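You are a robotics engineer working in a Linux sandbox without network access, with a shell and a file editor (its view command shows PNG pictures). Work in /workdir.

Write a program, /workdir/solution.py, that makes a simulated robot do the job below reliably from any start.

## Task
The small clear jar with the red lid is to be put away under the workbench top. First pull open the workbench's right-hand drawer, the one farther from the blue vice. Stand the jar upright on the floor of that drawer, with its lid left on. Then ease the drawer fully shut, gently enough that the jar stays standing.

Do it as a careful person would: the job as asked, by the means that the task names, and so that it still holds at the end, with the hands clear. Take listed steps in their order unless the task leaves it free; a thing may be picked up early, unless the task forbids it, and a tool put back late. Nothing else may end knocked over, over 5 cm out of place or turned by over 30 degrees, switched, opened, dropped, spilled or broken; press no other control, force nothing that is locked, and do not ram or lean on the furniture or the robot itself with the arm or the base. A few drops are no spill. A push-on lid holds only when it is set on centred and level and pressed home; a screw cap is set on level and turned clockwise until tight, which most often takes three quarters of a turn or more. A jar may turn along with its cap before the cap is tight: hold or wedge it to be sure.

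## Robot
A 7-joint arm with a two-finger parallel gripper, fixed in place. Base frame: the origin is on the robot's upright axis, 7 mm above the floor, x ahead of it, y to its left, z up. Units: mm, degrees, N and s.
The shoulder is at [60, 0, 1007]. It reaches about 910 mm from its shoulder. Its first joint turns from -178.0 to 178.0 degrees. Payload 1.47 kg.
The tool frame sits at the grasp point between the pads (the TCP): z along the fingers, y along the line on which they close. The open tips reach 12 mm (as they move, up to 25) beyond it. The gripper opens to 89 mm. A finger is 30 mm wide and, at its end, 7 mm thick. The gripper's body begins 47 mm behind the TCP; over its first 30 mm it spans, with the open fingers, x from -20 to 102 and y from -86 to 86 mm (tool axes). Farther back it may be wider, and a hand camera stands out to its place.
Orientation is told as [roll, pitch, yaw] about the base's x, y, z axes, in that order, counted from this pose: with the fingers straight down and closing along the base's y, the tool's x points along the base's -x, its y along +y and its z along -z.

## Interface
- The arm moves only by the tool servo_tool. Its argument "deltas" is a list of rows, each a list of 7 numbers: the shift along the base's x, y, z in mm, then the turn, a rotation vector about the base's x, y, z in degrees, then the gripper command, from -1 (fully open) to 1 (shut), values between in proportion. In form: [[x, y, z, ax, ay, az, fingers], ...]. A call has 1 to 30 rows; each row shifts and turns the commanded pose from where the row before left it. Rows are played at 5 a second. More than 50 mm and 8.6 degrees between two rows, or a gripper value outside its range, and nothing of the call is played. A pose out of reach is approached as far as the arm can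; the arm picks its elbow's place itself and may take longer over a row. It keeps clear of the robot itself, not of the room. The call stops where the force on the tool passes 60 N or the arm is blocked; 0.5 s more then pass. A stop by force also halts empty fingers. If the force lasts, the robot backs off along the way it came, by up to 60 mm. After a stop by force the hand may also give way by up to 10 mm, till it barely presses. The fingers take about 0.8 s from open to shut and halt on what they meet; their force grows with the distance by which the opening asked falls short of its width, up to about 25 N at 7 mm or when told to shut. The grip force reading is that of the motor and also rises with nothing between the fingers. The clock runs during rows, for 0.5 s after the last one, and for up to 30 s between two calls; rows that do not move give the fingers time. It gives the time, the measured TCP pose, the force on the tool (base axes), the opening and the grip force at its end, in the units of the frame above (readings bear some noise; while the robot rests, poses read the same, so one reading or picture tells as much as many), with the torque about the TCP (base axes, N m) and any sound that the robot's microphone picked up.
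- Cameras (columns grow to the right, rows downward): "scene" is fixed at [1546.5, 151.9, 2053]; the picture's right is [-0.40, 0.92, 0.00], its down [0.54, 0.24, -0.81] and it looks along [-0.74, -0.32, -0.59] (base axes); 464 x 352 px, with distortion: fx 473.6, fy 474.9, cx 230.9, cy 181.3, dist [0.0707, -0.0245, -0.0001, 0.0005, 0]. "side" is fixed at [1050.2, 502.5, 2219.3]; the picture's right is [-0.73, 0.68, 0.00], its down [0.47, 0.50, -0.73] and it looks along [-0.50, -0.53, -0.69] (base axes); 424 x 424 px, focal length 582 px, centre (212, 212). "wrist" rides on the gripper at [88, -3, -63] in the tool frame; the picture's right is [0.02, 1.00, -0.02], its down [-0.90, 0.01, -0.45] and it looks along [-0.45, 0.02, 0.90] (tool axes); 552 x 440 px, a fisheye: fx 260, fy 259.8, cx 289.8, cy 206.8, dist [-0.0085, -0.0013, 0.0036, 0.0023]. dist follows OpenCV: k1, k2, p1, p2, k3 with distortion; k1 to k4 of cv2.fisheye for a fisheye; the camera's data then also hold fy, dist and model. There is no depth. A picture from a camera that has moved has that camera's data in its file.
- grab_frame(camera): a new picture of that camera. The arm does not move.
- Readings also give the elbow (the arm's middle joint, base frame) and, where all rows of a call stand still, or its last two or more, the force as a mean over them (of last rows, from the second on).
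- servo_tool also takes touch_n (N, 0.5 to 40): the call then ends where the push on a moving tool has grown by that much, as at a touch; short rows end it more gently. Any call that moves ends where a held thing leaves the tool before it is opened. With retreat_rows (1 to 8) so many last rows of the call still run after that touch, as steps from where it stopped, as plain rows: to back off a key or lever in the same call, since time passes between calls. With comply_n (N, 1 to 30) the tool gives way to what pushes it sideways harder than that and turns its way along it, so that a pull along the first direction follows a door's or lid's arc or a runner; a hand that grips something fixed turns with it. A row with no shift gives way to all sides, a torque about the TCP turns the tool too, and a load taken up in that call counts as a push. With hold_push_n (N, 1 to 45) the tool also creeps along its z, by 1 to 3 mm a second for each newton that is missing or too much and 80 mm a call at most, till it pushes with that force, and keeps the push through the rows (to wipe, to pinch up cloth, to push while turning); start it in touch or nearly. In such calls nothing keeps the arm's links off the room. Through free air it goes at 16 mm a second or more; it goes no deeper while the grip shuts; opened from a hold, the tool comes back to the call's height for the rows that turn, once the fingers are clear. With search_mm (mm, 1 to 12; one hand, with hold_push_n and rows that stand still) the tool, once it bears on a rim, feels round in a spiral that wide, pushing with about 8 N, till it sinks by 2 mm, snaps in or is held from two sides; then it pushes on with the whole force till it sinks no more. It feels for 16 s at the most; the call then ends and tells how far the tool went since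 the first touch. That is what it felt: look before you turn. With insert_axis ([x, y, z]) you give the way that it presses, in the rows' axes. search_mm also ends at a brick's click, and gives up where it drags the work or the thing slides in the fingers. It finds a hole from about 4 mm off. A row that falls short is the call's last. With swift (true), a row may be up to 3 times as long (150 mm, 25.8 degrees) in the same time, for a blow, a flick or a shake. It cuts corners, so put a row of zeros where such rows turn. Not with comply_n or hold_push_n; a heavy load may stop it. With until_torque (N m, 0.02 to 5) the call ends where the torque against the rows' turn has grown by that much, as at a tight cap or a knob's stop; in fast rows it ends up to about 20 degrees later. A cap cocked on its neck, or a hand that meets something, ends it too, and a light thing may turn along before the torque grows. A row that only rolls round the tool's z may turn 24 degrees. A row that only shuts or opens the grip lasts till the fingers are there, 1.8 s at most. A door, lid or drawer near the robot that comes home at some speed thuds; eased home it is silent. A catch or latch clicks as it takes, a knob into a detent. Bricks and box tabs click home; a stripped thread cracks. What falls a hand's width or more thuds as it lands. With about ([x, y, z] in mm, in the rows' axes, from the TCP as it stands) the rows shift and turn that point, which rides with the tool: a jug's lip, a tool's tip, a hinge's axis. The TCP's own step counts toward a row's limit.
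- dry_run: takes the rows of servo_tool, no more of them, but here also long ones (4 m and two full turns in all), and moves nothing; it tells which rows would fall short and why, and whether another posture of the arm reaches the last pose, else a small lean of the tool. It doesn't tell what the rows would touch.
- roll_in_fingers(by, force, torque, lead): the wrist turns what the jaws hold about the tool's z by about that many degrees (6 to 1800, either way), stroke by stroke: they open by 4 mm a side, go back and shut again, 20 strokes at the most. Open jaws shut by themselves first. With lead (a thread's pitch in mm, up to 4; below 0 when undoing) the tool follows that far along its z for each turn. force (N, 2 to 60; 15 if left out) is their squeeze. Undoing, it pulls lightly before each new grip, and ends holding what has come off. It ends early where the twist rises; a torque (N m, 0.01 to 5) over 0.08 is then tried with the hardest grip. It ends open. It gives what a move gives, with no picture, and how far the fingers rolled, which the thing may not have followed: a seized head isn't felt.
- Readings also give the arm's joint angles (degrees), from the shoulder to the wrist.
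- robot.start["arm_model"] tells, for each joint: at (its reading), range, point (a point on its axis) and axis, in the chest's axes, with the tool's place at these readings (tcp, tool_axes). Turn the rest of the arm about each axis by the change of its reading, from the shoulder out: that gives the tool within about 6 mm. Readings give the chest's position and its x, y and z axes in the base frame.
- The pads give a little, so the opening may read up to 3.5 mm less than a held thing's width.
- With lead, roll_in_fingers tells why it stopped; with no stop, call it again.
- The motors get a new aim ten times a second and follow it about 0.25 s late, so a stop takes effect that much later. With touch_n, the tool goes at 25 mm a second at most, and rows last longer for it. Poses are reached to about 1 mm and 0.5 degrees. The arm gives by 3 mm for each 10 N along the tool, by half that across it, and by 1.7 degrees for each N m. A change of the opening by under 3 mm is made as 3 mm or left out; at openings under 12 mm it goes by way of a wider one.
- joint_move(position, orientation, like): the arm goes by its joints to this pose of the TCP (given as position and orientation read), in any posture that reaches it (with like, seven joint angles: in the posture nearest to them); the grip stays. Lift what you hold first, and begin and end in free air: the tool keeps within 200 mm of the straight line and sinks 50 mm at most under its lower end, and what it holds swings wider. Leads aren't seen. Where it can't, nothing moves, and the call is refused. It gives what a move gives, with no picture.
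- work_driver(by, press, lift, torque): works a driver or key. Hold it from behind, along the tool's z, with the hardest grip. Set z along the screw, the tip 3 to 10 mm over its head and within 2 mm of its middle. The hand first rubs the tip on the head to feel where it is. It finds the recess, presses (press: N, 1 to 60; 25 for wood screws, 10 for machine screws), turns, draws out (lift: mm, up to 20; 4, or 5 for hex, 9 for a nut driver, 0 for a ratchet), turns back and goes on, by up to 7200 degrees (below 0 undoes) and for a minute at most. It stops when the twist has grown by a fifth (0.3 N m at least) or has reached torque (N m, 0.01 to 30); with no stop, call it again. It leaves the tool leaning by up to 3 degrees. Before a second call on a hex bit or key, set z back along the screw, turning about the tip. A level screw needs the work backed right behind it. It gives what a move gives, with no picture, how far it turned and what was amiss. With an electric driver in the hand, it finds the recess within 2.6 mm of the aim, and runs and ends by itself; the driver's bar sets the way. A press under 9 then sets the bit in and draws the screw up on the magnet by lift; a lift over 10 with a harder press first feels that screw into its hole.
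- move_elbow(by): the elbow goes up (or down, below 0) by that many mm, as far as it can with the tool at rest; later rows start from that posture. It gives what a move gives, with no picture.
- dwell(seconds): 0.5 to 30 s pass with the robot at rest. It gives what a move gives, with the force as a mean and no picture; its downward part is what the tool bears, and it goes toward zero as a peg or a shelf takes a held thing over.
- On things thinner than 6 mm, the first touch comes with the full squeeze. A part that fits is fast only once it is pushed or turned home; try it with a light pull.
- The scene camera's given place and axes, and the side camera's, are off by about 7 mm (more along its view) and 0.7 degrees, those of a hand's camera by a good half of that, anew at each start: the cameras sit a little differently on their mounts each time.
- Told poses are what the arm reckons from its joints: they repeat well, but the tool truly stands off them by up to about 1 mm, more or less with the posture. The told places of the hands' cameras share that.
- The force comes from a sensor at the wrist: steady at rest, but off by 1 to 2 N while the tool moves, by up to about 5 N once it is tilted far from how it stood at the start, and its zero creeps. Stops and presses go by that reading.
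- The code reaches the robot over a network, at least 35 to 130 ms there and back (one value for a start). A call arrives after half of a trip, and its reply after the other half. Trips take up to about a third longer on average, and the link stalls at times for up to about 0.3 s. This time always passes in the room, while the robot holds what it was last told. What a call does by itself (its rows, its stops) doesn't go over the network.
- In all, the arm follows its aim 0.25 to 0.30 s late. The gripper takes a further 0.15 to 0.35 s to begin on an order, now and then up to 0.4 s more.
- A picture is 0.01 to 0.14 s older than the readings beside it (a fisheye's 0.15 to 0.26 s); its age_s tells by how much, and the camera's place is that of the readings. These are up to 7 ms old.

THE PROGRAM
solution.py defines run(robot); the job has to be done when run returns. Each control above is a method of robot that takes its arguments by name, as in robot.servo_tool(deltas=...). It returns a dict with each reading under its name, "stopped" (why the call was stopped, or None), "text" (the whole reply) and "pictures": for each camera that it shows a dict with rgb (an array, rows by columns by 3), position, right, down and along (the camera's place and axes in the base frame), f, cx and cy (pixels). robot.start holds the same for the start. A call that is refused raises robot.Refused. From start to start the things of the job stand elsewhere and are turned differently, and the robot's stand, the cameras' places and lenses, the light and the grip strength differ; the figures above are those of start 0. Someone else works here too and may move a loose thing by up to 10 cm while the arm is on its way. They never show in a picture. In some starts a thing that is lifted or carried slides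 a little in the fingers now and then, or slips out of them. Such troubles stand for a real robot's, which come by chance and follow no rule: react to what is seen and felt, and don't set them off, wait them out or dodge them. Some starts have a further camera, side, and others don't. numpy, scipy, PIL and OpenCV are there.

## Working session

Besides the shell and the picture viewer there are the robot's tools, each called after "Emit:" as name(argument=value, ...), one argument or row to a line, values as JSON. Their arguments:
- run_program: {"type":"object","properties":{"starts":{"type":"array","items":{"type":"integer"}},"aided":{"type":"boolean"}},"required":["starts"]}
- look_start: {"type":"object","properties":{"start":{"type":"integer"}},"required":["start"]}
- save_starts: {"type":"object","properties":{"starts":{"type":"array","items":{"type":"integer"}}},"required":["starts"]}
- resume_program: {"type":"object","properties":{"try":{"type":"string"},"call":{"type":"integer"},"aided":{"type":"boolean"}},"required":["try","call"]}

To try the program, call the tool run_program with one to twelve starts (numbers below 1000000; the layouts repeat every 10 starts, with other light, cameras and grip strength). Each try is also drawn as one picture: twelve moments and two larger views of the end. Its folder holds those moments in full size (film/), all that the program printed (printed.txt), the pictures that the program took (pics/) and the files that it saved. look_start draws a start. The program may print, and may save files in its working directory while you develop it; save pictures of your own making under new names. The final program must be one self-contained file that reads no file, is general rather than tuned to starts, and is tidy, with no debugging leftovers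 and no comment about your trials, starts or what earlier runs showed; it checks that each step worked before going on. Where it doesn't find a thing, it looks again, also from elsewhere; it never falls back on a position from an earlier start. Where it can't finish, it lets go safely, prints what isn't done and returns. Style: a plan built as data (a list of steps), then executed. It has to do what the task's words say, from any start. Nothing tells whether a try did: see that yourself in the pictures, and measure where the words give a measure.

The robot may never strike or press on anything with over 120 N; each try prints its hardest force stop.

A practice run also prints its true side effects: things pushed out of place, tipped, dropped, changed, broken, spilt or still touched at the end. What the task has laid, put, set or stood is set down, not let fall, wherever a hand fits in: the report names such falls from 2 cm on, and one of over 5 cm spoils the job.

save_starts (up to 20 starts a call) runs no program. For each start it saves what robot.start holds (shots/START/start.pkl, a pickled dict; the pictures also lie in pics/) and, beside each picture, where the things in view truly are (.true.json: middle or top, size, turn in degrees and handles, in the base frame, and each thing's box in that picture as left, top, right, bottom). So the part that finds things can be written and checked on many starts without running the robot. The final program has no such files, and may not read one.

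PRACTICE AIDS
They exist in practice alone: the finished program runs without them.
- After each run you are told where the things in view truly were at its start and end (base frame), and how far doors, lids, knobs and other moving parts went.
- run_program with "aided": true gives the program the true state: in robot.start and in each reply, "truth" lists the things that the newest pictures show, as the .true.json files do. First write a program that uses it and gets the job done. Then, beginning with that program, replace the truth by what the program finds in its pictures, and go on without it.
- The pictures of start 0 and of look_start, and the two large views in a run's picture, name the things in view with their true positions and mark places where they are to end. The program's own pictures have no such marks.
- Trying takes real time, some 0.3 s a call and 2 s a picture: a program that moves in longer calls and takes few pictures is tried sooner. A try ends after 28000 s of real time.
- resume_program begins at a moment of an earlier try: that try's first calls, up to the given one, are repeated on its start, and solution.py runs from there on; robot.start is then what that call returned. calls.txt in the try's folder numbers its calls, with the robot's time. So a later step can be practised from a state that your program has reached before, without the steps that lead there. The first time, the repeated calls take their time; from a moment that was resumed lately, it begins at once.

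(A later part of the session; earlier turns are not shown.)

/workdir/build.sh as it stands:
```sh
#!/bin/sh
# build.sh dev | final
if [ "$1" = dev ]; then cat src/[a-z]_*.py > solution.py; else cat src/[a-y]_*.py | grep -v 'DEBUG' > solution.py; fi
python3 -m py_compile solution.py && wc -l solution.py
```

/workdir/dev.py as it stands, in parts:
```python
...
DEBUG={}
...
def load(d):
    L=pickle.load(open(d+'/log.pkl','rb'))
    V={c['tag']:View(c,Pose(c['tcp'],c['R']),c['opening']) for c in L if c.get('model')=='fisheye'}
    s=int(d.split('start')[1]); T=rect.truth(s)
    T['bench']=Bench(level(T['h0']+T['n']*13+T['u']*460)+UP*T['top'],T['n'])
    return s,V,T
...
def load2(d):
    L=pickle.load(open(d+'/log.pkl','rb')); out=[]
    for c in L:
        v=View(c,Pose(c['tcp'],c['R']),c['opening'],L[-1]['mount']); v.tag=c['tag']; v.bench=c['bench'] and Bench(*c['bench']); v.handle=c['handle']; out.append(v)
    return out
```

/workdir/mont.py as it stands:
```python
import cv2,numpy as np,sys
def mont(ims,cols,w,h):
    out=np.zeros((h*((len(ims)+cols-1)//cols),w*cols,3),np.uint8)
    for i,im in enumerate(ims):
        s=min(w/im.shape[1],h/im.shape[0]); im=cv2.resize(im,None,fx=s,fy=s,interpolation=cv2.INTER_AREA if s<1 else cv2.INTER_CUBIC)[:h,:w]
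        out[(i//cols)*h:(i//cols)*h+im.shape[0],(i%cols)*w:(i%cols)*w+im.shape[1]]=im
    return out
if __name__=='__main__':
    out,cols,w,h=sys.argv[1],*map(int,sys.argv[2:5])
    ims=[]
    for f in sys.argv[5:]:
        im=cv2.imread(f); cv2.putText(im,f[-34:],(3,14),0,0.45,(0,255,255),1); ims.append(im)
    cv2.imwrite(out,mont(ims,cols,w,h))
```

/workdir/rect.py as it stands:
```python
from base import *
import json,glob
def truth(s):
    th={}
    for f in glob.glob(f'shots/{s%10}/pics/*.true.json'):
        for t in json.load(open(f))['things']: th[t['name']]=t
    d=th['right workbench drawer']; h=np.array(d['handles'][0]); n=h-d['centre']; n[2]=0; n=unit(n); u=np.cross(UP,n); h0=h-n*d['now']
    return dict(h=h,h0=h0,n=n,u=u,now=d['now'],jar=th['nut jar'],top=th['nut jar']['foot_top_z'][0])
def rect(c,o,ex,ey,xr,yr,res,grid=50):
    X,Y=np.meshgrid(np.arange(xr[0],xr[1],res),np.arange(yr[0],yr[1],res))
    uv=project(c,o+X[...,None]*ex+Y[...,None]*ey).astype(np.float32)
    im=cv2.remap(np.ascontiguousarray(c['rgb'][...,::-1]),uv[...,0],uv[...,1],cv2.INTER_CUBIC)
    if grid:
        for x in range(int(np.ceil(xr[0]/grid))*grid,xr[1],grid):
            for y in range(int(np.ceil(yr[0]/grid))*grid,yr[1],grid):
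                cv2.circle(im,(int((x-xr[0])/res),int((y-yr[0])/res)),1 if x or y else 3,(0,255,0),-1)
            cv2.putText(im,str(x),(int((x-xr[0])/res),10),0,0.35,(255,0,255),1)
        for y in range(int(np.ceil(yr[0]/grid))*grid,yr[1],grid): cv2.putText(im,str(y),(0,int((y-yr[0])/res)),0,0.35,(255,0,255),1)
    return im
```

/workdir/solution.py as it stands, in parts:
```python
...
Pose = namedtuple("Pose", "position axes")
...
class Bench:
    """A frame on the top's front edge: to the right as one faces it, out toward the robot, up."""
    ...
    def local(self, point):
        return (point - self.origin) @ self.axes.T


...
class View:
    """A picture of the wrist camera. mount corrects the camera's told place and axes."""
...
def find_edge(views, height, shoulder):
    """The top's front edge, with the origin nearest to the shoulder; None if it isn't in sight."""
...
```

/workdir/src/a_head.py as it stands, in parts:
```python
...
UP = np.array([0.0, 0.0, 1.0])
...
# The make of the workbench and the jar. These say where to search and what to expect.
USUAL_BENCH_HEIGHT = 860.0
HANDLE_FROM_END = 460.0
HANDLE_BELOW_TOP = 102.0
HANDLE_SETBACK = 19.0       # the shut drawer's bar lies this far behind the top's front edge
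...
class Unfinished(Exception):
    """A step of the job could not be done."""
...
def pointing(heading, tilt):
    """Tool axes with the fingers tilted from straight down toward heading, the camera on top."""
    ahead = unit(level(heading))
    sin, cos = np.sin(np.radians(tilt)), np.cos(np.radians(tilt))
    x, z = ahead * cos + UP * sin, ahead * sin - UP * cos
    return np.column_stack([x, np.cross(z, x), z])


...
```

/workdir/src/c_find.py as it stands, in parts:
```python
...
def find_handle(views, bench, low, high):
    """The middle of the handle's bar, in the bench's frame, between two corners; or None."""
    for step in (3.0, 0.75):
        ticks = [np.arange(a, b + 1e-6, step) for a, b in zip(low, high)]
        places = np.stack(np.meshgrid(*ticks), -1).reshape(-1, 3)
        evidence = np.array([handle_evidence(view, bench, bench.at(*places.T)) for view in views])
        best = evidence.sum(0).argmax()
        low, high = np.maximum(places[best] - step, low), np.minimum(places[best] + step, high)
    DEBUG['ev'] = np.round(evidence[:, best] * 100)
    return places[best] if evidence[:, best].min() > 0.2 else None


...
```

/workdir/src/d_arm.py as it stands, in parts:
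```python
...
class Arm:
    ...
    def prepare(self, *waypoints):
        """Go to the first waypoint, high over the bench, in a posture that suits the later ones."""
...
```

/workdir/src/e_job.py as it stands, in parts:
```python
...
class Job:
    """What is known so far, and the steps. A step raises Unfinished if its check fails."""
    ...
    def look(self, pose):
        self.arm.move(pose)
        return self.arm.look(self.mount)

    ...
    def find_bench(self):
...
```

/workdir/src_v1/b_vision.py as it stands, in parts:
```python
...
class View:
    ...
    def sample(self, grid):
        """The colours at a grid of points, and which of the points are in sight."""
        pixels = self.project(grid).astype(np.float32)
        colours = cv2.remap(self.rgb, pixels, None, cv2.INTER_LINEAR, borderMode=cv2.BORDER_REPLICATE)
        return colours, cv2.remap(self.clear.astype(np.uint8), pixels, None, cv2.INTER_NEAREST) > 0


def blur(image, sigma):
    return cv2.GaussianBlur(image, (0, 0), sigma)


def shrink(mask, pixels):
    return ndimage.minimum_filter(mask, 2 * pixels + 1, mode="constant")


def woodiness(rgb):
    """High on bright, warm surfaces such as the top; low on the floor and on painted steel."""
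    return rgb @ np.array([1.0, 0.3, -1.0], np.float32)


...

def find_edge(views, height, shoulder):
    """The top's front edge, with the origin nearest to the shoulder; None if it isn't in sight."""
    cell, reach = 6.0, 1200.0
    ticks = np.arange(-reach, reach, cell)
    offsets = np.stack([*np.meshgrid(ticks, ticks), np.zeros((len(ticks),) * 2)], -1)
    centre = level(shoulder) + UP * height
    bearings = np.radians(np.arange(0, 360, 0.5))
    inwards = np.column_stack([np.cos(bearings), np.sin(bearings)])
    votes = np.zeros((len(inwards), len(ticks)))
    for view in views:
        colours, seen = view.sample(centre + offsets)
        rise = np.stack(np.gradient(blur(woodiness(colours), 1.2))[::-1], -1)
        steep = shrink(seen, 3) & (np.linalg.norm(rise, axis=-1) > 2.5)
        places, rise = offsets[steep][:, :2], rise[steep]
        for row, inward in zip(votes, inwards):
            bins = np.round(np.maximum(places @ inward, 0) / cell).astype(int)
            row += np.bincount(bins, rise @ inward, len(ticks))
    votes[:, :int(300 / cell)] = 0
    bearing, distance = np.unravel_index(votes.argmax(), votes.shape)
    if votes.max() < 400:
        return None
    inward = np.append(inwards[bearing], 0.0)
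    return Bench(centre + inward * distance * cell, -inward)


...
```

```bash
cd /workdir && cat src/e_job.py src/z_debug.py
```

```text
# ---------------------------------------------------------------- the job

class Job:
    """What is known so far, and the steps. A step raises Unfinished if its check fails."""

    def __init__(self, robot):
        self.arm = Arm(robot)
        self.shoulder = self.arm.model.shoulder
        self.hand = hand_points()
        self.mount = np.zeros(6)
        self.views = []         # early pictures of the top, for measuring it
        self.bench = None
        self.handle = None      # the middle of the bar, in the bench's frame
        self.stiff = False      # whether the drawer has resisted more than the pads could hold
        self.room = None        # how far to the right the jar is to stand
        self.radii = JAR_RADII
        self.jar = None         # where it was last seen at rest
        self.grip = None        # the tool's pose as it took the jar there

    # Poses

    def facing(self, right, out, up, tilt, rolled=False):
        """The fingers tilted toward the bench.

        Rolled, they close across the bar, and lean aside so that the wrist never comes straight.
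        """
        axes = pointing(-self.bench.out, tilt)
        if rolled:
            axes = axes @ turn([0, 0, 1], -90.0) @ turn([0, 1, 0], -20.0)
        return Pose(self.bench.at(right, out, up), axes)

    def hub(self, rolled=False):
        return self.facing(-HANDLE_FROM_END, 30.0, 230.0, 25.0, rolled)

    def over_handle(self, aside=0.0):
        return self.facing(self.handle[0] - 90.0 + aside, max(190.0, self.handle[1]), 120.0, 35.0, True)

    def over_drawer(self, aside=0.0):
        return self.facing(self.handle[0] + aside, 150.0, 140.0, 32.0)

    def over_top(self, aside=0.0):
        return self.facing(self.handle[0] + 60.0 + aside, 30.0, 230.0, 40.0)

    def on_handle(self, out, from_below):
        """The grip on the bar. From above, the top's overhang keeps it nearly level at first."""
        tilt = 124.0 if from_below else np.interp(out + HANDLE_SETBACK, [10, 90, 200], [78, 50, 30])
        return backed(self.facing(self.handle[0], out, self.handle[2], tilt, rolled=True), 7.0)

    def clearance(self, pose):
        """How far the open hand stays from the top and from the drawer's front, floor and sides."""
        right, out, up = self.bench.local(pose.position + self.hand @ pose.axes.T).T
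        inside = np.minimum(self.handle[1] - FRONT_BEHIND_HANDLE - out,
                            DRAWER_HALF_WIDTH - np.abs(right - self.handle[0]))
        return min(np.maximum(out, up).min(), np.maximum(inside, up + FRONT_BELOW_TOP).min(),
                   up.min() + FLOOR_BELOW_TOP)

    def choose_grip(self, view):
        """A grip under the lid that is in reach, steep to the jar and clear of other things."""
        point, upright = self.jar.top - 33.0 * self.jar.axis, self.jar.axis[2] > 0.5
        ahead = unit(level(point - self.shoulder)) if upright else -UP
        frame = np.column_stack([ahead, np.cross(self.jar.axis, ahead), self.jar.axis])
        options = []
        for swing, tilt in product(range(-45, 46, 15), range(26, 87, 3)):
            grip = backed(Pose(point, frame @ pointing(turn(UP, swing)[:, 0], tilt)), 8.0)
            clearance = min(self.clearance(backed(grip, by)) for by in (0.0, 40.0, 90.0))
            if clearance > 6.0 and self.arm.model.reaches(grip):
                points = grip.position + self.hand @ grip.axes.T
                clutter = clutter_at(view, self.bench, points[self.bench.local(points)[:, 2] < 85.0])
                options.append((tilt + 0.3 * abs(swing) + 0.4 * clutter - 2 * min(clearance, 15.0), grip))
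                DEBUG.setdefault('opts', []).append((round(options[-1][0]), swing, tilt, round(clearance), int(clutter)))
        DEBUG['print']('GRIPS', sorted(DEBUG.pop('opts', []))[:6])
        return min(options, key=lambda option: option[0])[1] if options else None

    def standing(self, outs, up):
        """The roomiest pose in which the present grip stands the jar at one of outs, on the level up."""
        tilt = np.degrees(np.arccos(-self.grip.axes[:, 2] @ self.jar.axis))
        up += JAR_HEIGHT * self.jar.radius + (self.grip.position - self.jar.top) @ self.jar.axis
        return max((self.facing(self.room, out, up, tilt) for out in outs), key=self.clearance)

    def carry_route(self):
        """From the grip into the drawer; or onto the top, if the hand doesn't fit in as it is."""
        place = self.standing(np.arange(self.jar.radius + 20.0, 200.0, 3.0), -FLOOR_BELOW_TOP)
        DEBUG['print']('PLACE', self.bench.local(place.position), self.clearance(place))
        if self.clearance(place) < 6.0:
            place = self.standing([-65.0], 0.0)
        height = self.bench.origin[2] + JAR_HEIGHT * self.jar.radius + 10.0
        return [*(shifted(pose, UP * (height - pose.position[2])) for pose in (self.grip, place)), place]

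    # Looking

    def look(self, pose):
        self.arm.move(pose)
        return self.arm.look(self.mount)

    def see_handle(self, views, leeway):
        found = find_handle(views, self.bench, self.handle - leeway, self.handle + leeway)
        DEBUG['print']('HANDLE', found, DEBUG['ev'])
        if found is None:
            raise Unfinished("the handle is not where it was expected")
        self.handle = found

    def search_handle(self):
        right, _, up = self.handle
        for aside in (0.0, 120.0, -100.0):
            view = self.look(self.over_handle(aside))
            found = find_handle([view], self.bench, [right - 75, -30, up], [right + 75, 380, up])
            DEBUG['print']('HANDLE', found, DEBUG['ev'])
            if found is not None:
                self.handle = found
                return view
        raise Unfinished("the handle is not in sight")

    def see_jar(self, view, lying=False):
        """Whether the view shows the jar on the top or in the drawer; if so, note where."""
        top = self.bench.origin[2]
        for jar in find_jars(view, (top, top - FLOOR_BELOW_TOP), self.radii, lying):
            _, out, up = self.bench.local(jar.top - jar.radius * jar.axis)
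            DEBUG['print']('JAR', jar.top, jar.axis, round(jar.radius, 1), self.bench.local(jar.top), round(DEBUG['err'], 2))
            if -400.0 < out < 0.0 if up > 0 else -60.0 < out < self.handle[1] - FRONT_BEHIND_HANDLE:
                self.jar = jar
                return True
        DEBUG['print']('JAR none', lying)
        return False

    # Conditions

    def jar_is_stowed(self):
        return self.jar.axis[2] > 0.5 and self.jar.top[2] < self.bench.origin[2]

    def jar_needs_placing(self):
        return self.grip is not None or not self.jar_is_stowed()

    def handle_needs_hooking(self):
        return self.stiff and self.handle[1] < OVERHANG_CLEARED

    # Working the drawer

    def take_handle(self, to, from_below=False):
        """Find the bar and grip it, in a posture that can slide it that far out."""
        stroke = [self.on_handle(out, from_below) for out in np.linspace(self.handle[1], to, 12)]
        self.arm.prepare(self.hub(rolled=True), self.over_handle(), backed(stroke[0], 110.0),
                         *stroke, backed(stroke[-1], 40.0))
        self.arm.grip(BAR_OPENING)
        views = [self.search_handle()]
        views += [self.look(backed(self.on_handle(self.handle[1], from_below), by)) for by in (110.0, 50.0)]
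        self.see_handle(views, [12.0, 15.0, 3.0])
        self.arm.feel(self.on_handle(self.handle[1], from_below), 8.0)
        self.arm.grip(0.0)
        if not self.arm.holds(BAR_WIDTH):
            raise Unfinished("the fingers missed the handle")

    def slide_handle(self, to, from_below=False):
        """Slide the bar that far out, giving way up or down so that the load is square to the fingers."""
        lift, stages = 0.0, int(abs(to - self.handle[1]) / 40.0) + 1
        for out in np.linspace(self.handle[1], to, stages + 1)[1:]:
            self.arm.move(shifted(self.on_handle(out, from_below), lift * UP), step=7.0)
            if not self.arm.holds(BAR_WIDTH):
                self.stiff = True
                raise Unfinished("the handle slipped out of the fingers")
            self.handle[1] = out
            _, drag, load = self.bench.axes @ self.arm.reading["force"]
            lift += 0.12 * (load - 0.7 * drag * self.arm.aim.axes[2, 2])

    def press_home(self):
        """Creep on till the catch has clicked, or the push has grown as at the drawer's stop."""
        drag, clicked = self.bench.out @ self.arm.reading["force"], False
        for _ in range(12):
            self.arm.move(shifted(self.arm.aim, -4.0 * self.bench.out), step=1.5)
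            if clicked or self.bench.out @ self.arm.reading["force"] > drag + 18.0:
                return True
            clicked = "click" in self.arm.heard
        return False

    def leave_handle(self):
        """Let go of the bar and see how far out it stands."""
        self.arm.grip(BAR_OPENING)
        views = [self.look(backed(self.arm.aim, 40.0))]
        self.arm.move(backed(self.arm.aim, 50.0))
        self.see_handle(views + [self.look(self.over_handle())], [0.0, 36.0, 0.0])
        self.arm.move(self.hub(rolled=True))

    # The steps

    def find_bench(self):
        start = self.arm.pose.position
        self.arm.travel(shifted(self.arm.aim, UP * max(self.shoulder[2] + 120.0 - start[2], 0.0)))
        for swing in (0, -50, 50, -100, 100):
            heading = turn(UP, swing) @ unit(level(start - self.shoulder))
            self.arm.prepare(Pose(self.shoulder + 520.0 * heading + 140.0 * UP, pointing(heading, 38.0)))
            self.views = [self.arm.look(self.mount)]
            self.bench = find_edge(self.views, USUAL_BENCH_HEIGHT, self.shoulder)
            if self.bench:
                return
        raise Unfinished("the workbench is not in sight")

    def find_corner(self):
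        for right in (50.0, 200.0, -120.0, 330.0):
            view = self.look(self.facing(right, 10.0, 250.0, 32.0))
            rough = find_edge([view], self.bench.origin[2], self.shoulder)
            edge = rough and refine_edge([view], rough)
            end = edge and find_right_end(view, edge)
            if end is not None:
                self.views.append(view)
                self.bench = Bench(edge.at(end, 0.0), edge.out)
                return
        raise Unfinished("the top's right-hand corner is not in sight")

    def measure_bench(self):
        poses = [self.facing(-300.0, 10.0, 210.0, 26.0), self.facing(-520.0, 10.0, 250.0, 34.0),
                 self.facing(-520.0, 10.0, 200.0, 24.0, True), self.facing(-560.0, 130.0, 180.0, 40.0, True)]
        self.arm.prepare(*poses)
        views = [self.look(pose) for pose in poses]
        for search in (24.0, 6.0):
            fit = calibrate(views + self.views, self.bench, self.mount, search)
            if fit is None:
                raise Unfinished("the pictures of the top don't agree")
            self.mount, self.bench = fit
        self.bench = refine_edge(views[:2], self.bench)
        self.handle = np.array([-HANDLE_FROM_END, -HANDLE_SETBACK, -HANDLE_BELOW_TOP])
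        DEBUG['print']('BENCH', self.bench.origin, self.bench.out, self.mount, DEBUG['agree'], DEBUG['med'])

    def free_drawer(self):
        self.take_handle(2 * OVERHANG_CLEARED, from_below=True)
        self.slide_handle(2 * OVERHANG_CLEARED, from_below=True)
        self.leave_handle()

    def open_drawer(self):
        wide = np.clip(self.bench.local(self.shoulder)[1] - 330.0, 280.0, 320.0)
        self.take_handle(wide)
        self.slide_handle(wide)
        self.leave_handle()
        if self.handle[1] < wide - 25.0:
            raise Unfinished("the drawer did not come out far enough")

    def choose_room(self):
        self.arm.grip(FULL_OPENING)
        self.arm.prepare(self.hub(), self.over_drawer(), self.over_top())
        for aside in (0.0, 90.0, -90.0):
            self.room = find_room(self.look(self.over_drawer(aside)), self.bench, self.handle)
            DEBUG['print']('ROOM', self.room, DEBUG.get('clutter'))
            if self.room is not None:
                return
        raise Unfinished("no bare place is in sight on the drawer's floor")

    def locate_jar(self):
        poses = [self.over_top(), self.over_top(200.0), self.over_top(-200.0), self.over_drawer()]
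        for lying, pose in product((False, True), poses):
            view = self.look(pose)
            if self.see_jar(view, lying):
                self.grip = self.choose_grip(view)
                self.arm.move(self.hub())
                return
        raise Unfinished("the jar is not in sight")

    def take_jar(self):
        if self.grip is None:
            raise Unfinished("the hand can't get at the jar")
        route = self.carry_route()
        over_jar = shifted(backed(self.grip, 90.0), route[0].position - self.grip.position)
        self.arm.prepare(Pose(self.hub().position, self.grip.axes), over_jar, backed(self.grip, 90.0),
                         self.grip, *route, backed(route[-1], 70.0), self.over_drawer())
        self.arm.move(over_jar)
        for _ in range(4):
            before, view = self.jar, self.look(backed(self.grip, 90.0))
            if not self.see_jar(view, lying=before.axis[2] < 0.5):
                raise Unfinished("the jar is no longer where it was")
            self.grip = self.choose_grip(view)
            if self.grip is None:
                raise Unfinished("the hand can't get at the jar")
            if np.linalg.norm(self.jar.top - before.top) < 6.0:
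                break
        self.arm.move(backed(self.grip, 70.0))
        if not self.arm.feel(self.grip, 6.0):
            raise Unfinished("the hand touched something on its way to the jar")
        if not lid_in_place(self.arm.look(self.mount), self.jar):
            raise Unfinished("the jar is not between the fingers")
        DEBUG['print']('INPLACE', DEBUG['inplace'])
        self.arm.grip(0.0)
        if not self.arm.holds(2 * self.jar.radius):
            raise Unfinished("the fingers missed the jar")
        self.radii = (self.jar.radius - 3.0, self.jar.radius + 3.0)

    def set_jar_down(self):
        *route, place = self.carry_route()
        self.arm.move(*route, shifted(place, 40.0 * UP), step=15.0)
        self.arm.feel(shifted(place, -15.0 * UP), 4.0, step=3.0)
        DEBUG['print']('DOWN', self.arm.pose.position[2] - place.position[2])
        if not self.arm.holds(2 * self.jar.radius):
            raise Unfinished("the jar slipped out of the fingers")
        if not -12.0 < self.arm.pose.position[2] - place.position[2] < 22.0:
            raise Unfinished("the jar did not touch down where the floor should be")
        self.arm.grip(FULL_OPENING)
        self.withdraw()

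    def check_jar(self):
        for aside in (0.0, 90.0, -90.0):
            if self.see_jar(self.look(self.over_drawer(aside))) and self.jar_is_stowed():
                self.arm.move(self.hub())
                return
        raise Unfinished("the jar does not stand in the drawer yet")

    def shut_drawer(self):
        from_below = self.handle_needs_hooking()
        self.take_handle(-HANDLE_SETBACK, from_below)
        self.slide_handle(min(12.0 - HANDLE_SETBACK, self.handle[1]), from_below)
        home = self.press_home()
        self.leave_handle()
        if not home or self.handle[1] > 12.0 - HANDLE_SETBACK:
            self.stiff = True
            raise Unfinished("the drawer stopped short of shut")

    def withdraw(self):
        """Let go, putting a held jar back where it came from, and take the hand up and clear."""
        if self.handle is None:
            return
        if self.jar and self.arm.holds(2 * self.jar.radius):
            lifted = self.carry_route()[0]
            rise = UP * (lifted.position[2] - self.arm.aim.position[2])
            self.arm.travel(shifted(self.arm.aim, rise), lifted, step=15.0)
            self.arm.feel(shifted(self.arm.aim, -220.0 * UP), 4.0)
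            self.arm.grip(FULL_OPENING)
        elif self.arm.opening < BAR_OPENING - 3.0:
            self.arm.grip(BAR_OPENING)
        away = backed(self.arm.aim, 70.0)
        self.arm.travel(away, step=15.0)
        rise = 140.0 - self.bench.local(self.arm.aim.position)[2]
        self.arm.travel(shifted(self.arm.aim, UP * max(rise, 0.0)))


Step = namedtuple("Step", "name action retry_from needed", defaults=[lambda job: True])

PLAN = [
    Step("find the workbench", Job.find_bench, Job.find_bench),
    Step("find its right-hand end", Job.find_corner, Job.find_bench),
    Step("measure its top", Job.measure_bench, Job.find_bench),
    Step("hook the stiff drawer from below", Job.free_drawer, Job.free_drawer, Job.handle_needs_hooking),
    Step("pull the right-hand drawer open", Job.open_drawer, Job.free_drawer),
    Step("find room in the drawer", Job.choose_room, Job.open_drawer),
    Step("find the jar", Job.locate_jar, Job.choose_room),
    Step("take hold of the jar", Job.take_jar, Job.choose_room, Job.jar_needs_placing),
    Step("set the jar down in the drawer", Job.set_jar_down, Job.choose_room, Job.jar_needs_placing),
    Step("see the jar standing there", Job.check_jar, Job.choose_room),
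    Step("ease the drawer shut", Job.shut_drawer, Job.shut_drawer),
]
ATTEMPTS = 4


def run(robot):
    job, index = Job(robot), 0
    actions, failures = [step.action for step in PLAN], [0] * len(PLAN)
    while index < len(PLAN):
        step = PLAN[index]
        try:
            if step.needed(job):
                DEBUG['step'](step.name, job)
                step.action(job)
            index += 1
        except (Unfinished, robot.Refused) as reason:
            print(f"Could not {step.name}: {reason}.")
            job.withdraw()
            failures[index] += 1
            if failures[index] == ATTEMPTS:
                print("Not done: " + "; ".join(later.name for later in PLAN[index:]) + ".")
                return
            index = actions.index(step.retry_from)
    print("Done: the jar stands in the right-hand drawer, and the drawer is shut.")


import pickle, traceback
np.set_printoptions(suppress=True, precision=1, linewidth=250)
LOG = []
def _show(arm, batch, options):
    l = arm.reading
    print('  t', l['t'], len(batch), 'p', DEBUG['job'].bench.local(arm.pose.position) if DEBUG['job'].bench else l['position'], 'err', arm.pose.position - batch[-1].position, 'F', DEBUG['job'].bench.axes @ l['force'] if DEBUG['job'].bench else l['force'], 'op', l['opening'], l['finger_force'],
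          'J', np.round(l['joint angles']).astype(int), options or '', 'HEARD '+l['heard'] if l.get('heard') else '', (l['stopped'] or '')[:150], *[x for x in l['text'].split('\n') if x.split(':')[0] not in ('t','position','orientation','force','moment','opening','finger_force','joint angles','elbow','chest position','chest axes','heard') and not x.startswith(('joints allow','stopped','force','mean force'))])
def _snap(arm, picture):
    c = dict(picture); c['rgb'] = np.array(c['rgb']); job = DEBUG['job']
    c.update(tag='%d %s' % (len(LOG), DEBUG['name']), tcp=arm.pose.position, R=arm.pose.axes, opening=arm.opening, mount=job.mount, bench=job.bench and (job.bench.origin, job.bench.out), handle=None if job.handle is None else job.handle.copy())
    print('  snap', len(LOG)); LOG.append(c)
def _step(name, job):
    DEBUG.update(name=name, job=job); print('STEP', name)
DEBUG = dict(show=_show, snap=_snap, step=_step, print=print)
_run = run
def run(robot):
    try: _run(robot)
    except Exception: traceback.print_exc(file=__import__('sys').stdout)
    finally:
        pickle.dump(LOG, open('log.pkl', 'wb')); print(' ' * 3000)
```

```bash
cd /workdir && ls runs | tail -14; head -20 runs/009_start36/printed.txt | cut -c1-420; grep -h HANDLE runs/009_start41/printed.txt runs/009_start45/printed.txt; cat sm.py; cat lm2.py
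```

```text
008_start23
008_start29
009_start36
009_start37
009_start38
009_start39
009_start40
009_start41
009_start42
009_start43
009_start44
009_start45
009_start46
009_start47
STEP find the workbench
  t 0.8 1 p [49.0, -424.4, 1126.4] err [ 0.3  0.5 -0.5] F [0.2, 0.1, 0.0] op 88.9 0.1 J [-91  -9   0 101   0  89  89]   
posture [-74.3 -19.1 -15.  122.2  -9.1  38.5   6.5] [(-45, 0.2), (-30, 0.1), (-15, 0.1), (0, 0.2), (15, 0.4), (30, 1.2), (45, 9.4)]
  t 3.2 1 p [46.1, -519.9, 1146.7] err [-0.   0.  -0.2] F [0.1, -0.3, 0.6] op 88.9 0.2 J [-75 -19 -14 122  -9  38   6]   
  t 4.2 2 p [46.1, -519.9, 1146.7] err [0. 0. 0.] F [0.1, -0.3, 0.5] op 88.9 0.0 J [-75 -19 -14 122  -9  38   6]   
  snap 0
STEP find its right-hand end
  t 7.4 13 p [ 93.7  89.8 256.3] err [-80.2  43.1   6.3] F [ 0.  -0.6  0.5] op 88.9 0.0 J [-63  57  -4  19   5  71  -1]    out of reach, approached as far as the arm can: row 11 (row 11: the arm is stretched; short by 15.0 mm and 1.0 degrees)
Could not find its right-hand end: a pose is out of reach.
STEP find the workbench
  t 8.2 1 p [ 94.9  90.6 258.3] err [-1.4  0.  -8.6] F [0.3 0.1 0.3] op 88.9 0.1 J [-63  56  -4  21   5  70  -2]    out of reach, approached as far as the arm can: row 1 (row 1: the arm is stretched; short by 8.0 mm and 0.0 degrees)
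posture [-63.8 -18.4   0.  122.3  -0.   38.1  -0. ] [(-45, 0.2), (-30, 0.1), (-15, 0.1), (0, 0.1), (15, 0.1), (30, 0.3), (45, 0.8)]
  t 11.0 1 p [ 61.7 353.8 286.9] err [0.2 0.3 0. ] F [ 0.3 -0.1  0.9] op 88.9 0.1 J [-65 -18   1 122   1  38  -1]   
  t 12.1 2 p [ 61.9 353.4 286.9] err [ 0.1 -0.5  0. ] F [0.4 0.1 0.7] op 88.9 0.1 J [-65 -18   1 122   1  38  -1]   
  snap 1
STEP find its right-hand end
  t 13.4 3 p [ 50.8   9.5 250.8] err [-0.3 -1.   0.8] F [ 0.4 -0.3  0.5] op 88.9 0.0 J [-58  -8   2 115   5  41  -9]   
  t 14.4 2 p [ 50.2   9.9 249.8] err [-0.1 -0.2 -0.2] F [ 0.4 -0.2  0.3] op 88.9 0.1 J [-58  -8   2 115   5  41  -9]   
  snap 2
STEP measure its top
HANDLE [-463.8  -14.2 -102. ] [46.]
HANDLE [-464.5  -11.2  -99.8] [44. 65. 73.]
HANDLE [-464.5  279.9  -99.8] [22. 60.]
HANDLE [-460.8  276.8  -99.8] [67.]
HANDLE [-455.5  278.2 -102.8] [66. 56. 50.]
HANDLE [-455.5  -17.5 -102.8] [61. 43.]
HANDLE [-459.2   72.8 -102. ] [44.]
HANDLE [-456.2   69.8 -105. ] [43. 28. 36.]
HANDLE [-456.2  317.5 -105. ] [51. 60.]
HANDLE [-457.   318.8 -105. ] [64.]
HANDLE [-456.2  318.  -108. ] [63. 47. 54.]
HANDLE [-456.2  -22.  -108. ] [48. 45.]
import sys,re,numpy as np
np.set_printoptions(suppress=True,precision=1,linewidth=200)
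for d in sys.argv[1:]:
    t=open(d+'/printed.txt').read(); step=''; F={}; notes=[]
    for l in t.split('\n'):
        if l.startswith('STEP'): step=l[5:9]
        m=re.search(r' F \[([^\]]*)\]',l)
        if m:
            f=np.array(m[1].replace(',',' ').split(),float)
            if np.linalg.norm(f)>max(4,np.linalg.norm(F.get(step,0))): F[step]=f.round()
        if l.startswith('DOWN'): notes.append('down %.1f'%float(l.split()[1]))
        if l.startswith('BENCH'): notes.append('agree %s %.2f'%(l.split()[-2],float(l.split()[-1])))
        if l.startswith('GAP') and step=='set ': notes.append('gap %.0f %.0f %.0f'%tuple(map(float,l.split()[1:4])))
        if 'HEARD' in l: notes.append(step+':'+l.split('HEARD')[1].split()[0])
        if l.startswith(('Could','Not done','refused','would','Trace')): notes.append(l[:110])
    ev=[min(map(float,x.split())) for x in re.findall(r'HANDLE.*\[([^\]]*)\]\n',t)]
    print(d[5:],*[f'{k}{v}' for k,v in F.items()],'ev',min(ev or [0]),*notes,'' if 'Done:' in t else 'NOT DONE')
import sys,pickle,cv2,numpy as np
from mont import mont
out,cols,w=sys.argv[1],int(sys.argv[2]),int(sys.argv[3]); ims=[]
for a in sys.argv[4:]:
    d,idx=a.split(':'); L=pickle.load(open('runs/'+d+'/log.pkl','rb'))
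    ii=range(*map(int,idx.split('..'))) if '..' in idx else map(int,idx.split(','))
    for i in ii:
        if i>=len(L): break
        c=L[i]; im=c['rgb'][...,::-1].copy(); cv2.putText(im,d+' '+c['tag'],(3,16),0,0.6,(0,255,255),1); ims.append(im)
cv2.imwrite(out,mont(ims,cols,w,w*440//552))
```

```bash
cd /workdir && python3 lm2.py /tmp/m.png 3 500 009_start36:0,1 009_start41:9,10 009_start45:7,8
```

```text
(no output)
```

View /tmp/m.png

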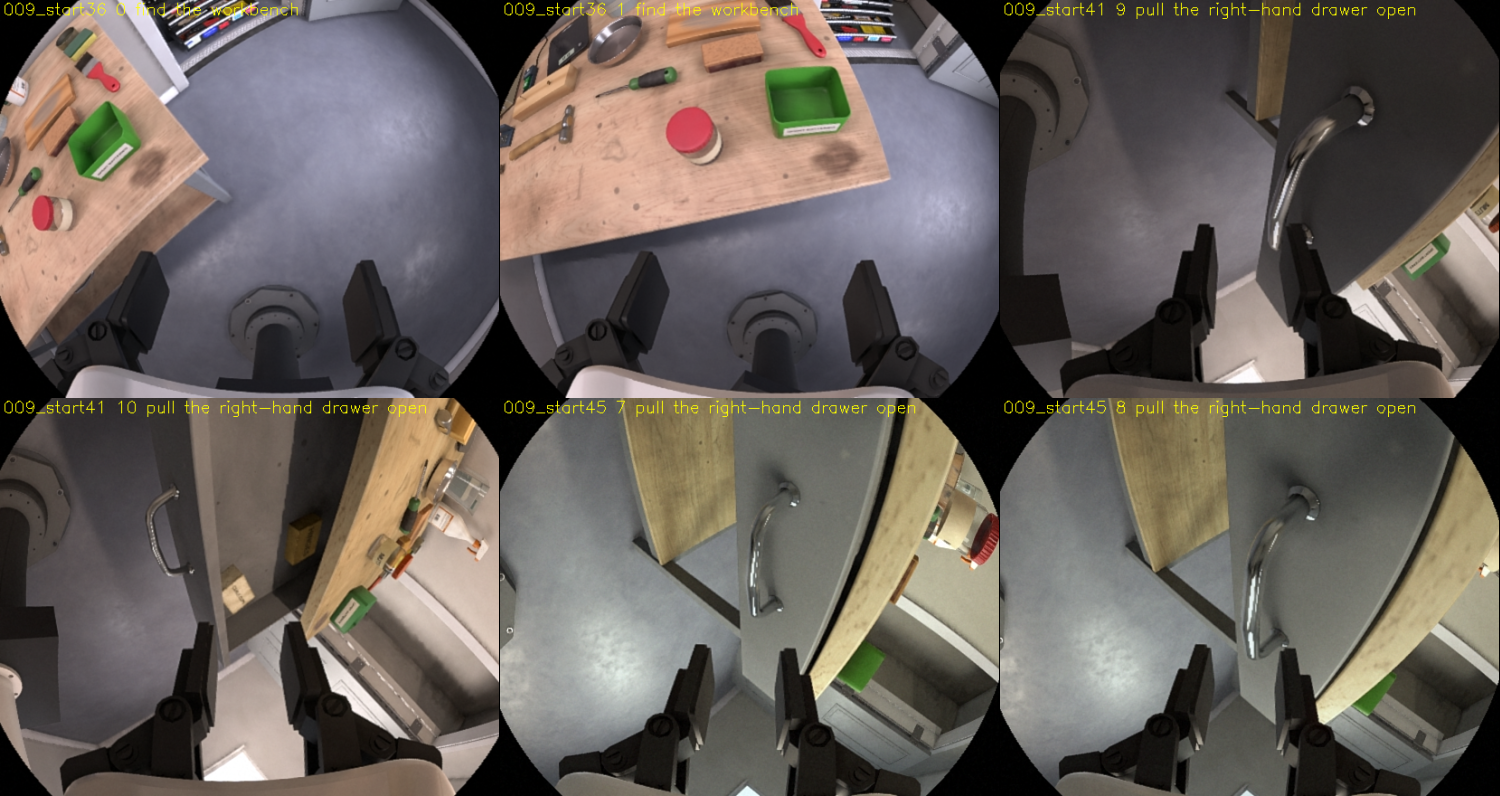

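```bash
cd /workdir && cat dev.py && cat > t8.py <<'E'
import pickle,glob,numpy as np,sys
import solution as S
np.set_printoptions(suppress=True,precision=1,linewidth=200)
sh=np.array([60,0,1007.])
for d in sorted(glob.glob('runs/00[5-9]*')+glob.glob('runs/01*')):
    try: L=pickle.load(open(d+'/log.pkl','rb'))
    except Exception: continue
    c=L[0]
    if 'R' not in c: continue
    v=S.View(c,S.Pose(c['tcp'],c['R']),c['opening'])
    b=S.find_edge([v],860,sh); T=S.Bench(*L[-1]['bench'])
    head=np.degrees(np.arctan2(*(c['tcp']-sh)[1::-1])); tb=np.degrees(np.arctan2(-T.out[1],-T.out[0]))
    print(d[5:],'head %.0f true bearing %.0f dist %.0f right %.0f h %.0f'%(head,tb,T.local(sh)[1],T.local(sh)[0],T.origin[2]),'found',b and '%.0f %.0f'%(np.degrees(np.arctan2(-b.out[1],-b.out[0])),b.local(sh)[1]))
E
python3 t8.py
```

```text
import pickle,glob,json,time,sys
DEBUG={}
for f in sorted(glob.glob('src/[a-y]_*.py')): exec(compile(open(f).read(),f,'exec'))
np.set_printoptions(suppress=True,precision=1,linewidth=200)
import rect
from mont import mont
SH=np.array([60.,0,1007])
def load(d):
    L=pickle.load(open(d+'/log.pkl','rb'))
    V={c['tag']:View(c,Pose(c['tcp'],c['R']),c['opening']) for c in L if c.get('model')=='fisheye'}
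    s=int(d.split('start')[1]); T=rect.truth(s)
    T['bench']=Bench(level(T['h0']+T['n']*13+T['u']*460)+UP*T['top'],T['n'])
    return s,V,T
def berr(b,T):
    if b is None: return None
    B=T['bench']; m=b.local(B.at(-460,0))
    return 'ang %.2f out %.1f z %.1f'%(np.degrees(np.arcsin(b.out@B.right)),-m[1],-m[2])
RUNS=[f'runs/004_start{s}' for s in (1,2,3,4,5,8,9,10,13,18)]

def load2(d):
    L=pickle.load(open(d+'/log.pkl','rb')); out=[]
    for c in L:
        v=View(c,Pose(c['tcp'],c['R']),c['opening'],L[-1]['mount']); v.tag=c['tag']; v.bench=c['bench'] and Bench(*c['bench']); v.handle=c['handle']; out.append(v)
    return out
006_start20 head -80 true bearing -89 dist 651 right -328 h 854 found -89 648
006_start22 head -8 true bearing 39 dist 634 right -476 h 867 found 38 618
006_start26 head -59 true bearing -50 dist 564 right -362 h 860 found -51 564
006_start28 head 26 true bearing -7 dist 499 right -105 h 859 found -7 498
007_start21 head -59 true bearing -52 dist 627 right -383 h 856 found -52 630
007_start23 head -96 true bearing -90 dist 644 right -368 h 855 found -90 642
007_start24 head -65 true bearing -93 dist 662 right -389 h 865 found -94 654
007_start25 head -113 true bearing -86 dist 650 right -355 h 859 found -86 642
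007_start27 head -37 true bearing -39 dist 594 right -340 h 866 found -40 594
007_start29 head -84 true bearing -93 dist 674 right -344 h 858 found -94 666
007_start30 head -52 true bearing -89 dist 649 right -340 h 855 found -90 642
007_start31 head -59 true bearing -52 dist 627 right -383 h 856 found -52 624
007_start32 head 85 true bearing 39 dist 634 right -472 h 867 found 38 642
007_start33 head -40 true bearing -90 dist 644 right -362 h 856 found -90 612
007_start34 head -83 true bearing -93 dist 662 right -392 h 866 found -93 660
007_start35 head -72 true bearing -86 dist 650 right -379 h 860 found -87 648
009_start36 head -92 true bearing -50 dist 564 right -370 h 859 found -57 870
009_start37 head -62 true bearing -39 dist 594 right -330 h 866 found -39 594
009_start38 head 47 true bearing -7 dist 500 right -108 h 861 found -7 492
009_start39 head -115 true bearing -92 dist 676 right -342 h 856 found -93 666
009_start40 head -56 true bearing -89 dist 652 right -326 h 851 found -89 648
009_start41 head -54 true bearing -52 dist 629 right -392 h 855 found -52 636
009_start42 head 68 true bearing 39 dist 634 right -467 h 867 found 39 636
009_start43 head -88 true bearing -90 dist 644 right -364 h 857 found -90 642
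009_start44 head -127 true bearing -93 dist 663 right -382 h 864 found -94 660
009_start45 head -71 true bearing -86 dist 650 right -370 h 860 found -86 642
009_start46 head -76 true bearing -50 dist 564 right -362 h 861 found -50 558
009_start47 head 4 true bearing -39 dist 594 right -338 h 865 found -40 582
```

```bash
cd /workdir && cat > t9.py <<'E'
from dev import *
from multiprocessing import Pool
def f(d):
    V=load2(d); B=V[-1].bench; txt=open(d+'/printed.txt').read().split('\n'); n=-1; out=[]
    import re
    for l in txt:
        if l.startswith('  snap'): n=int(l.split()[1])
        if l.startswith('HANDLE') and 'None' not in l:
            h,e=[np.array(x.split(),float) for x in re.findall(r'\[([^\]]*)\]',l)]
            k=len(e); vs=V[n-k+1:n+1]
            lee=np.array({1:[75,60,0],2:[0,36,0],3:[12,15,3]}[k],float); neg=[]
            for off in ([0,lee[1]+25,0],[0,-lee[1]-25,0]):
                find_handle(vs,B,h+off-lee,h+off+lee); neg.append(DEBUG['ev'].mean())
            out.append('%d:%.0f/%.0f'%(k,e.mean(),max(neg)))
    return d[5:]+' '+' '.join(out)
with Pool(6) as p:
    for r in p.map(f,sorted(glob.glob('runs/009*')+glob.glob('runs/007*'))): print(r)
E
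python3 t9.py
```

```text
multiprocessing.pool.RemoteTraceback: 
"""
Traceback (most recent call last):
  File "/workdir/t9.py", line 9, in f
    h,e=[np.array(x.split(),float) for x in re.findall(r'\[([^\]]*)\]',l)]
    ^^^
ValueError: too many values to unpack (expected 2)
"""

The above exception was the direct cause of the following exception:

Traceback (most recent call last):
  File "/workdir/t9.py", line 17, in <module>
    for r in p.map(f,sorted(glob.glob('runs/009*')+glob.glob('runs/007*'))): print(r)
             ~~~~~^^^^^^^^^^^^^^^^^^^^^^^^^^^^^^^^^^^^^^^^^^^^^^^^^^^^^^^^^
ValueError: too many values to unpack (expected 2)
```

```bash
cd /workdir && sed -i "s/+glob.glob('runs\/007\*')//" t9.py && python3 t9.py
```

```text
009_start36 1:50/38 3:59/25 2:51/11 1:68/25 3:58/14 2:52/6
009_start37 1:52/28 3:50/12 2:58/9 1:65/19 3:57/16 2:57/16
009_start38 1:50/25 3:46/9 2:56/12 1:65/25 3:56/13 2:58/29
009_start39 1:43/22 3:60/34 2:56/10 1:62/21 3:56/10 2:54/26
009_start40 1:45/25 3:58/31 2:56/4 1:61/18 3:54/7 2:54/16
009_start41 1:46/33 3:61/33 2:41/2 1:67/21 3:57/11 2:52/20
009_start42 1:46/28 3:54/23 2:58/8 1:64/22 3:57/12 2:52/18
009_start43 1:44/28 3:56/25 2:54/6 1:59/16 3:54/11 2:56/18
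009_start44 1:51/34 3:47/9 2:56/8 1:61/17 3:54/11 2:55/16
009_start45 1:44/36 3:36/16 2:56/10 1:64/19 3:55/12 2:46/24
009_start46 1:47/26 3:58/30 2:56/14 1:66/22 3:57/17 2:52/18
009_start47 1:50/40 3:42/12 2:50/6 1:59/21 3:52/11 2:54/24
```

```bash
cd /workdir && cp -r src src_v2 && python3 - <<'E'
import re
def sub(f,a,b):
    t=open(f).read(); assert t.count(a)==1,(f,a,t.count(a)); open(f,'w').write(t.replace(a,b))
sub('src/c_find.py',"evidence[:, best].min() > 0.2 else","evidence[:, best].mean() > 0.25 else")
sub('src/b_vision.py','''def find_edge(views, height, shoulder):''','''def find_edge(view, height, shoulder):''')
sub('src/b_vision.py','''    for view in views:
        colours, seen = view.sample(centre + offsets)
        rise = np.stack(np.gradient(blur(woodiness(colours), 1.2))[::-1], -1)
        steep = shrink(seen, 3) & (np.linalg.norm(rise, axis=-1) > 2.5)
        places, rise = offsets[steep][:, :2], rise[steep]
        for row, inward in zip(votes, inwards):
            bins = np.round(np.maximum(places @ inward, 0) / cell).astype(int)
            row += np.bincount(bins, rise @ inward, len(ticks))
    votes[:, :int(300 / cell)] = 0
''','''    colours, seen = view.sample(centre + offsets)
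    rise = np.stack(np.gradient(blur(woodiness(colours), 1.2))[::-1], -1)
    steep = shrink(seen, 3) & (np.linalg.norm(rise, axis=-1) > 2.5)
    places, rise = offsets[steep][:, :2], rise[steep]
    for row, inward in zip(votes, inwards):
        bins = np.round(np.maximum(places @ inward, 0) / cell).astype(int)
        row += np.bincount(bins, rise @ inward, len(ticks))
    nearest, farthest = (int(distance / cell) for distance in BENCH_DISTANCES)
    votes[:, :nearest] = votes[:, farthest:] = 0
    DEBUG['votes'] = votes.max()
''')
sub('src/a_head.py',"USUAL_BENCH_HEIGHT = 860.0\n","USUAL_BENCH_HEIGHT = 860.0\nBENCH_DISTANCES = (350.0, 780.0)    # from the shoulder, if the arm is to work there at all\n")
sub('src/e_job.py','''            self.arm.prepare(Pose(self.shoulder + 520.0 * heading + 140.0 * UP, pointing(heading, 38.0)))
            self.views = [self.arm.look(self.mount)]
            self.bench = find_edge(self.views, USUAL_BENCH_HEIGHT, self.shoulder)
            if self.bench:
                return
''','''            for _ in range(3):
                self.arm.prepare(Pose(self.shoulder + 520.0 * heading + 140.0 * UP, pointing(heading, 38.0)))
                self.views = [self.arm.look(self.mount)]
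                edge = find_edge(self.views[0], USUAL_BENCH_HEIGHT, self.shoulder)
                if edge is None:
                    break
                if edge.out @ heading < -0.96:
                    self.bench = edge
                    return
                heading = -edge.out
''')
sub('src/e_job.py','''    def find_bench(self):
''','''    def find_bench(self):
        """Look about for the front edge, and trust it once it has been seen square on."""
''')
sub('src/e_job.py',"find_edge([view], ","find_edge(view, ")
E
sed -i 's/S.find_edge(\[v\]/S.find_edge(v/; s/b.local(sh)\[1\]))$/b.local(sh)[1]),round(S.DEBUG["votes"]))/' t8.py
sh build.sh dev && python3 t8.py
```

```text
1025 solution.py
006_start20 head -80 true bearing -89 dist 651 right -328 h 854 found -89 648 3166
006_start22 head -8 true bearing 39 dist 634 right -476 h 867 found 38 618 1680
006_start26 head -59 true bearing -50 dist 564 right -362 h 860 found -51 564 3840
006_start28 head 26 true bearing -7 dist 499 right -105 h 859 found -7 498 3157
007_start21 head -59 true bearing -52 dist 627 right -383 h 856 found -52 630 2233
007_start23 head -96 true bearing -90 dist 644 right -368 h 855 found -90 642 3630
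007_start24 head -65 true bearing -93 dist 662 right -389 h 865 found -94 654 4336
007_start25 head -113 true bearing -86 dist 650 right -355 h 859 found -86 642 3140
007_start27 head -37 true bearing -39 dist 594 right -340 h 866 found -40 594 4762
007_start29 head -84 true bearing -93 dist 674 right -344 h 858 found -94 666 3476
007_start30 head -52 true bearing -89 dist 649 right -340 h 855 found -90 642 3938
007_start31 head -59 true bearing -52 dist 627 right -383 h 856 found -52 624 2687
007_start32 head 85 true bearing 39 dist 634 right -472 h 867 found 38 642 3737
007_start33 head -40 true bearing -90 dist 644 right -362 h 856 found -90 612 2057
007_start34 head -83 true bearing -93 dist 662 right -392 h 866 found -93 660 3648
007_start35 head -72 true bearing -86 dist 650 right -379 h 860 found -87 648 4833
009_start36 head -92 true bearing -50 dist 564 right -370 h 859 found -43 726 876
009_start37 head -62 true bearing -39 dist 594 right -330 h 866 found -39 594 2217
009_start38 head 47 true bearing -7 dist 500 right -108 h 861 found -7 492 2011
009_start39 head -115 true bearing -92 dist 676 right -342 h 856 found -93 666 2007
009_start40 head -56 true bearing -89 dist 652 right -326 h 851 found -89 648 3747
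009_start41 head -54 true bearing -52 dist 629 right -392 h 855 found -52 636 3202
009_start42 head 68 true bearing 39 dist 634 right -467 h 867 found 39 636 4793
009_start43 head -88 true bearing -90 dist 644 right -364 h 857 found -90 642 3960
009_start44 head -127 true bearing -93 dist 663 right -382 h 864 found -94 660 2586
009_start45 head -71 true bearing -86 dist 650 right -370 h 860 found -86 642 4631
009_start46 head -76 true bearing -50 dist 564 right -362 h 861 found -50 558 1284
009_start47 head 4 true bearing -39 dist 594 right -338 h 865 found -40 582 2565
```

```bash
cd /workdir && grep -m1 HANDLE runs/009*/printed.txt && cat >> src/z_debug.py <<'E'

MODE = 'stiff'
_init = Job.__init__
def _test_init(self, robot):
    _init(self, robot)
    DEBUG['mode'] = MODE if 'truth' in robot.start else None
    if DEBUG['mode'] == 'stiff':
        self.stiff = True
Job.__init__ = _test_init
_slide = Job.slide_handle
def _test_slide(self, to, from_below=False):
    if DEBUG['mode'] == 'stiff' and to < 0 and not from_below:
        _slide(self, 40.0); raise Unfinished('TEST slip')
    _slide(self, to, from_below)
Job.slide_handle = _test_slide
E
sh build.sh dev
```

```text
runs/009_start36/printed.txt:HANDLE [-460.8  -17.2 -102. ] [50.]
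runs/009_start37/printed.txt:HANDLE [-454.    48.8 -102. ] [52.]
runs/009_start38/printed.txt:HANDLE [-460.   72. -102.] [50.]
runs/009_start39/printed.txt:HANDLE [-454.8  -16.5 -102. ] [43.]
runs/009_start40/printed.txt:HANDLE [-442.   -15.8 -102. ] [45.]
runs/009_start41/printed.txt:HANDLE [-463.8  -14.2 -102. ] [46.]
runs/009_start42/printed.txt:HANDLE [-458.5  -17.2 -102. ] [46.]
runs/009_start43/printed.txt:HANDLE [-445.   -17.2 -102. ] [44.]
runs/009_start44/printed.txt:HANDLE [-450.2   60.  -102. ] [51.]
runs/009_start45/printed.txt:HANDLE [-459.2   72.8 -102. ] [44.]
runs/009_start46/printed.txt:HANDLE [-454.8  -14.2 -102. ] [47.]
runs/009_start47/printed.txt:HANDLE [-468.2   49.5 -102. ] [50.]
1040 solution.py
```

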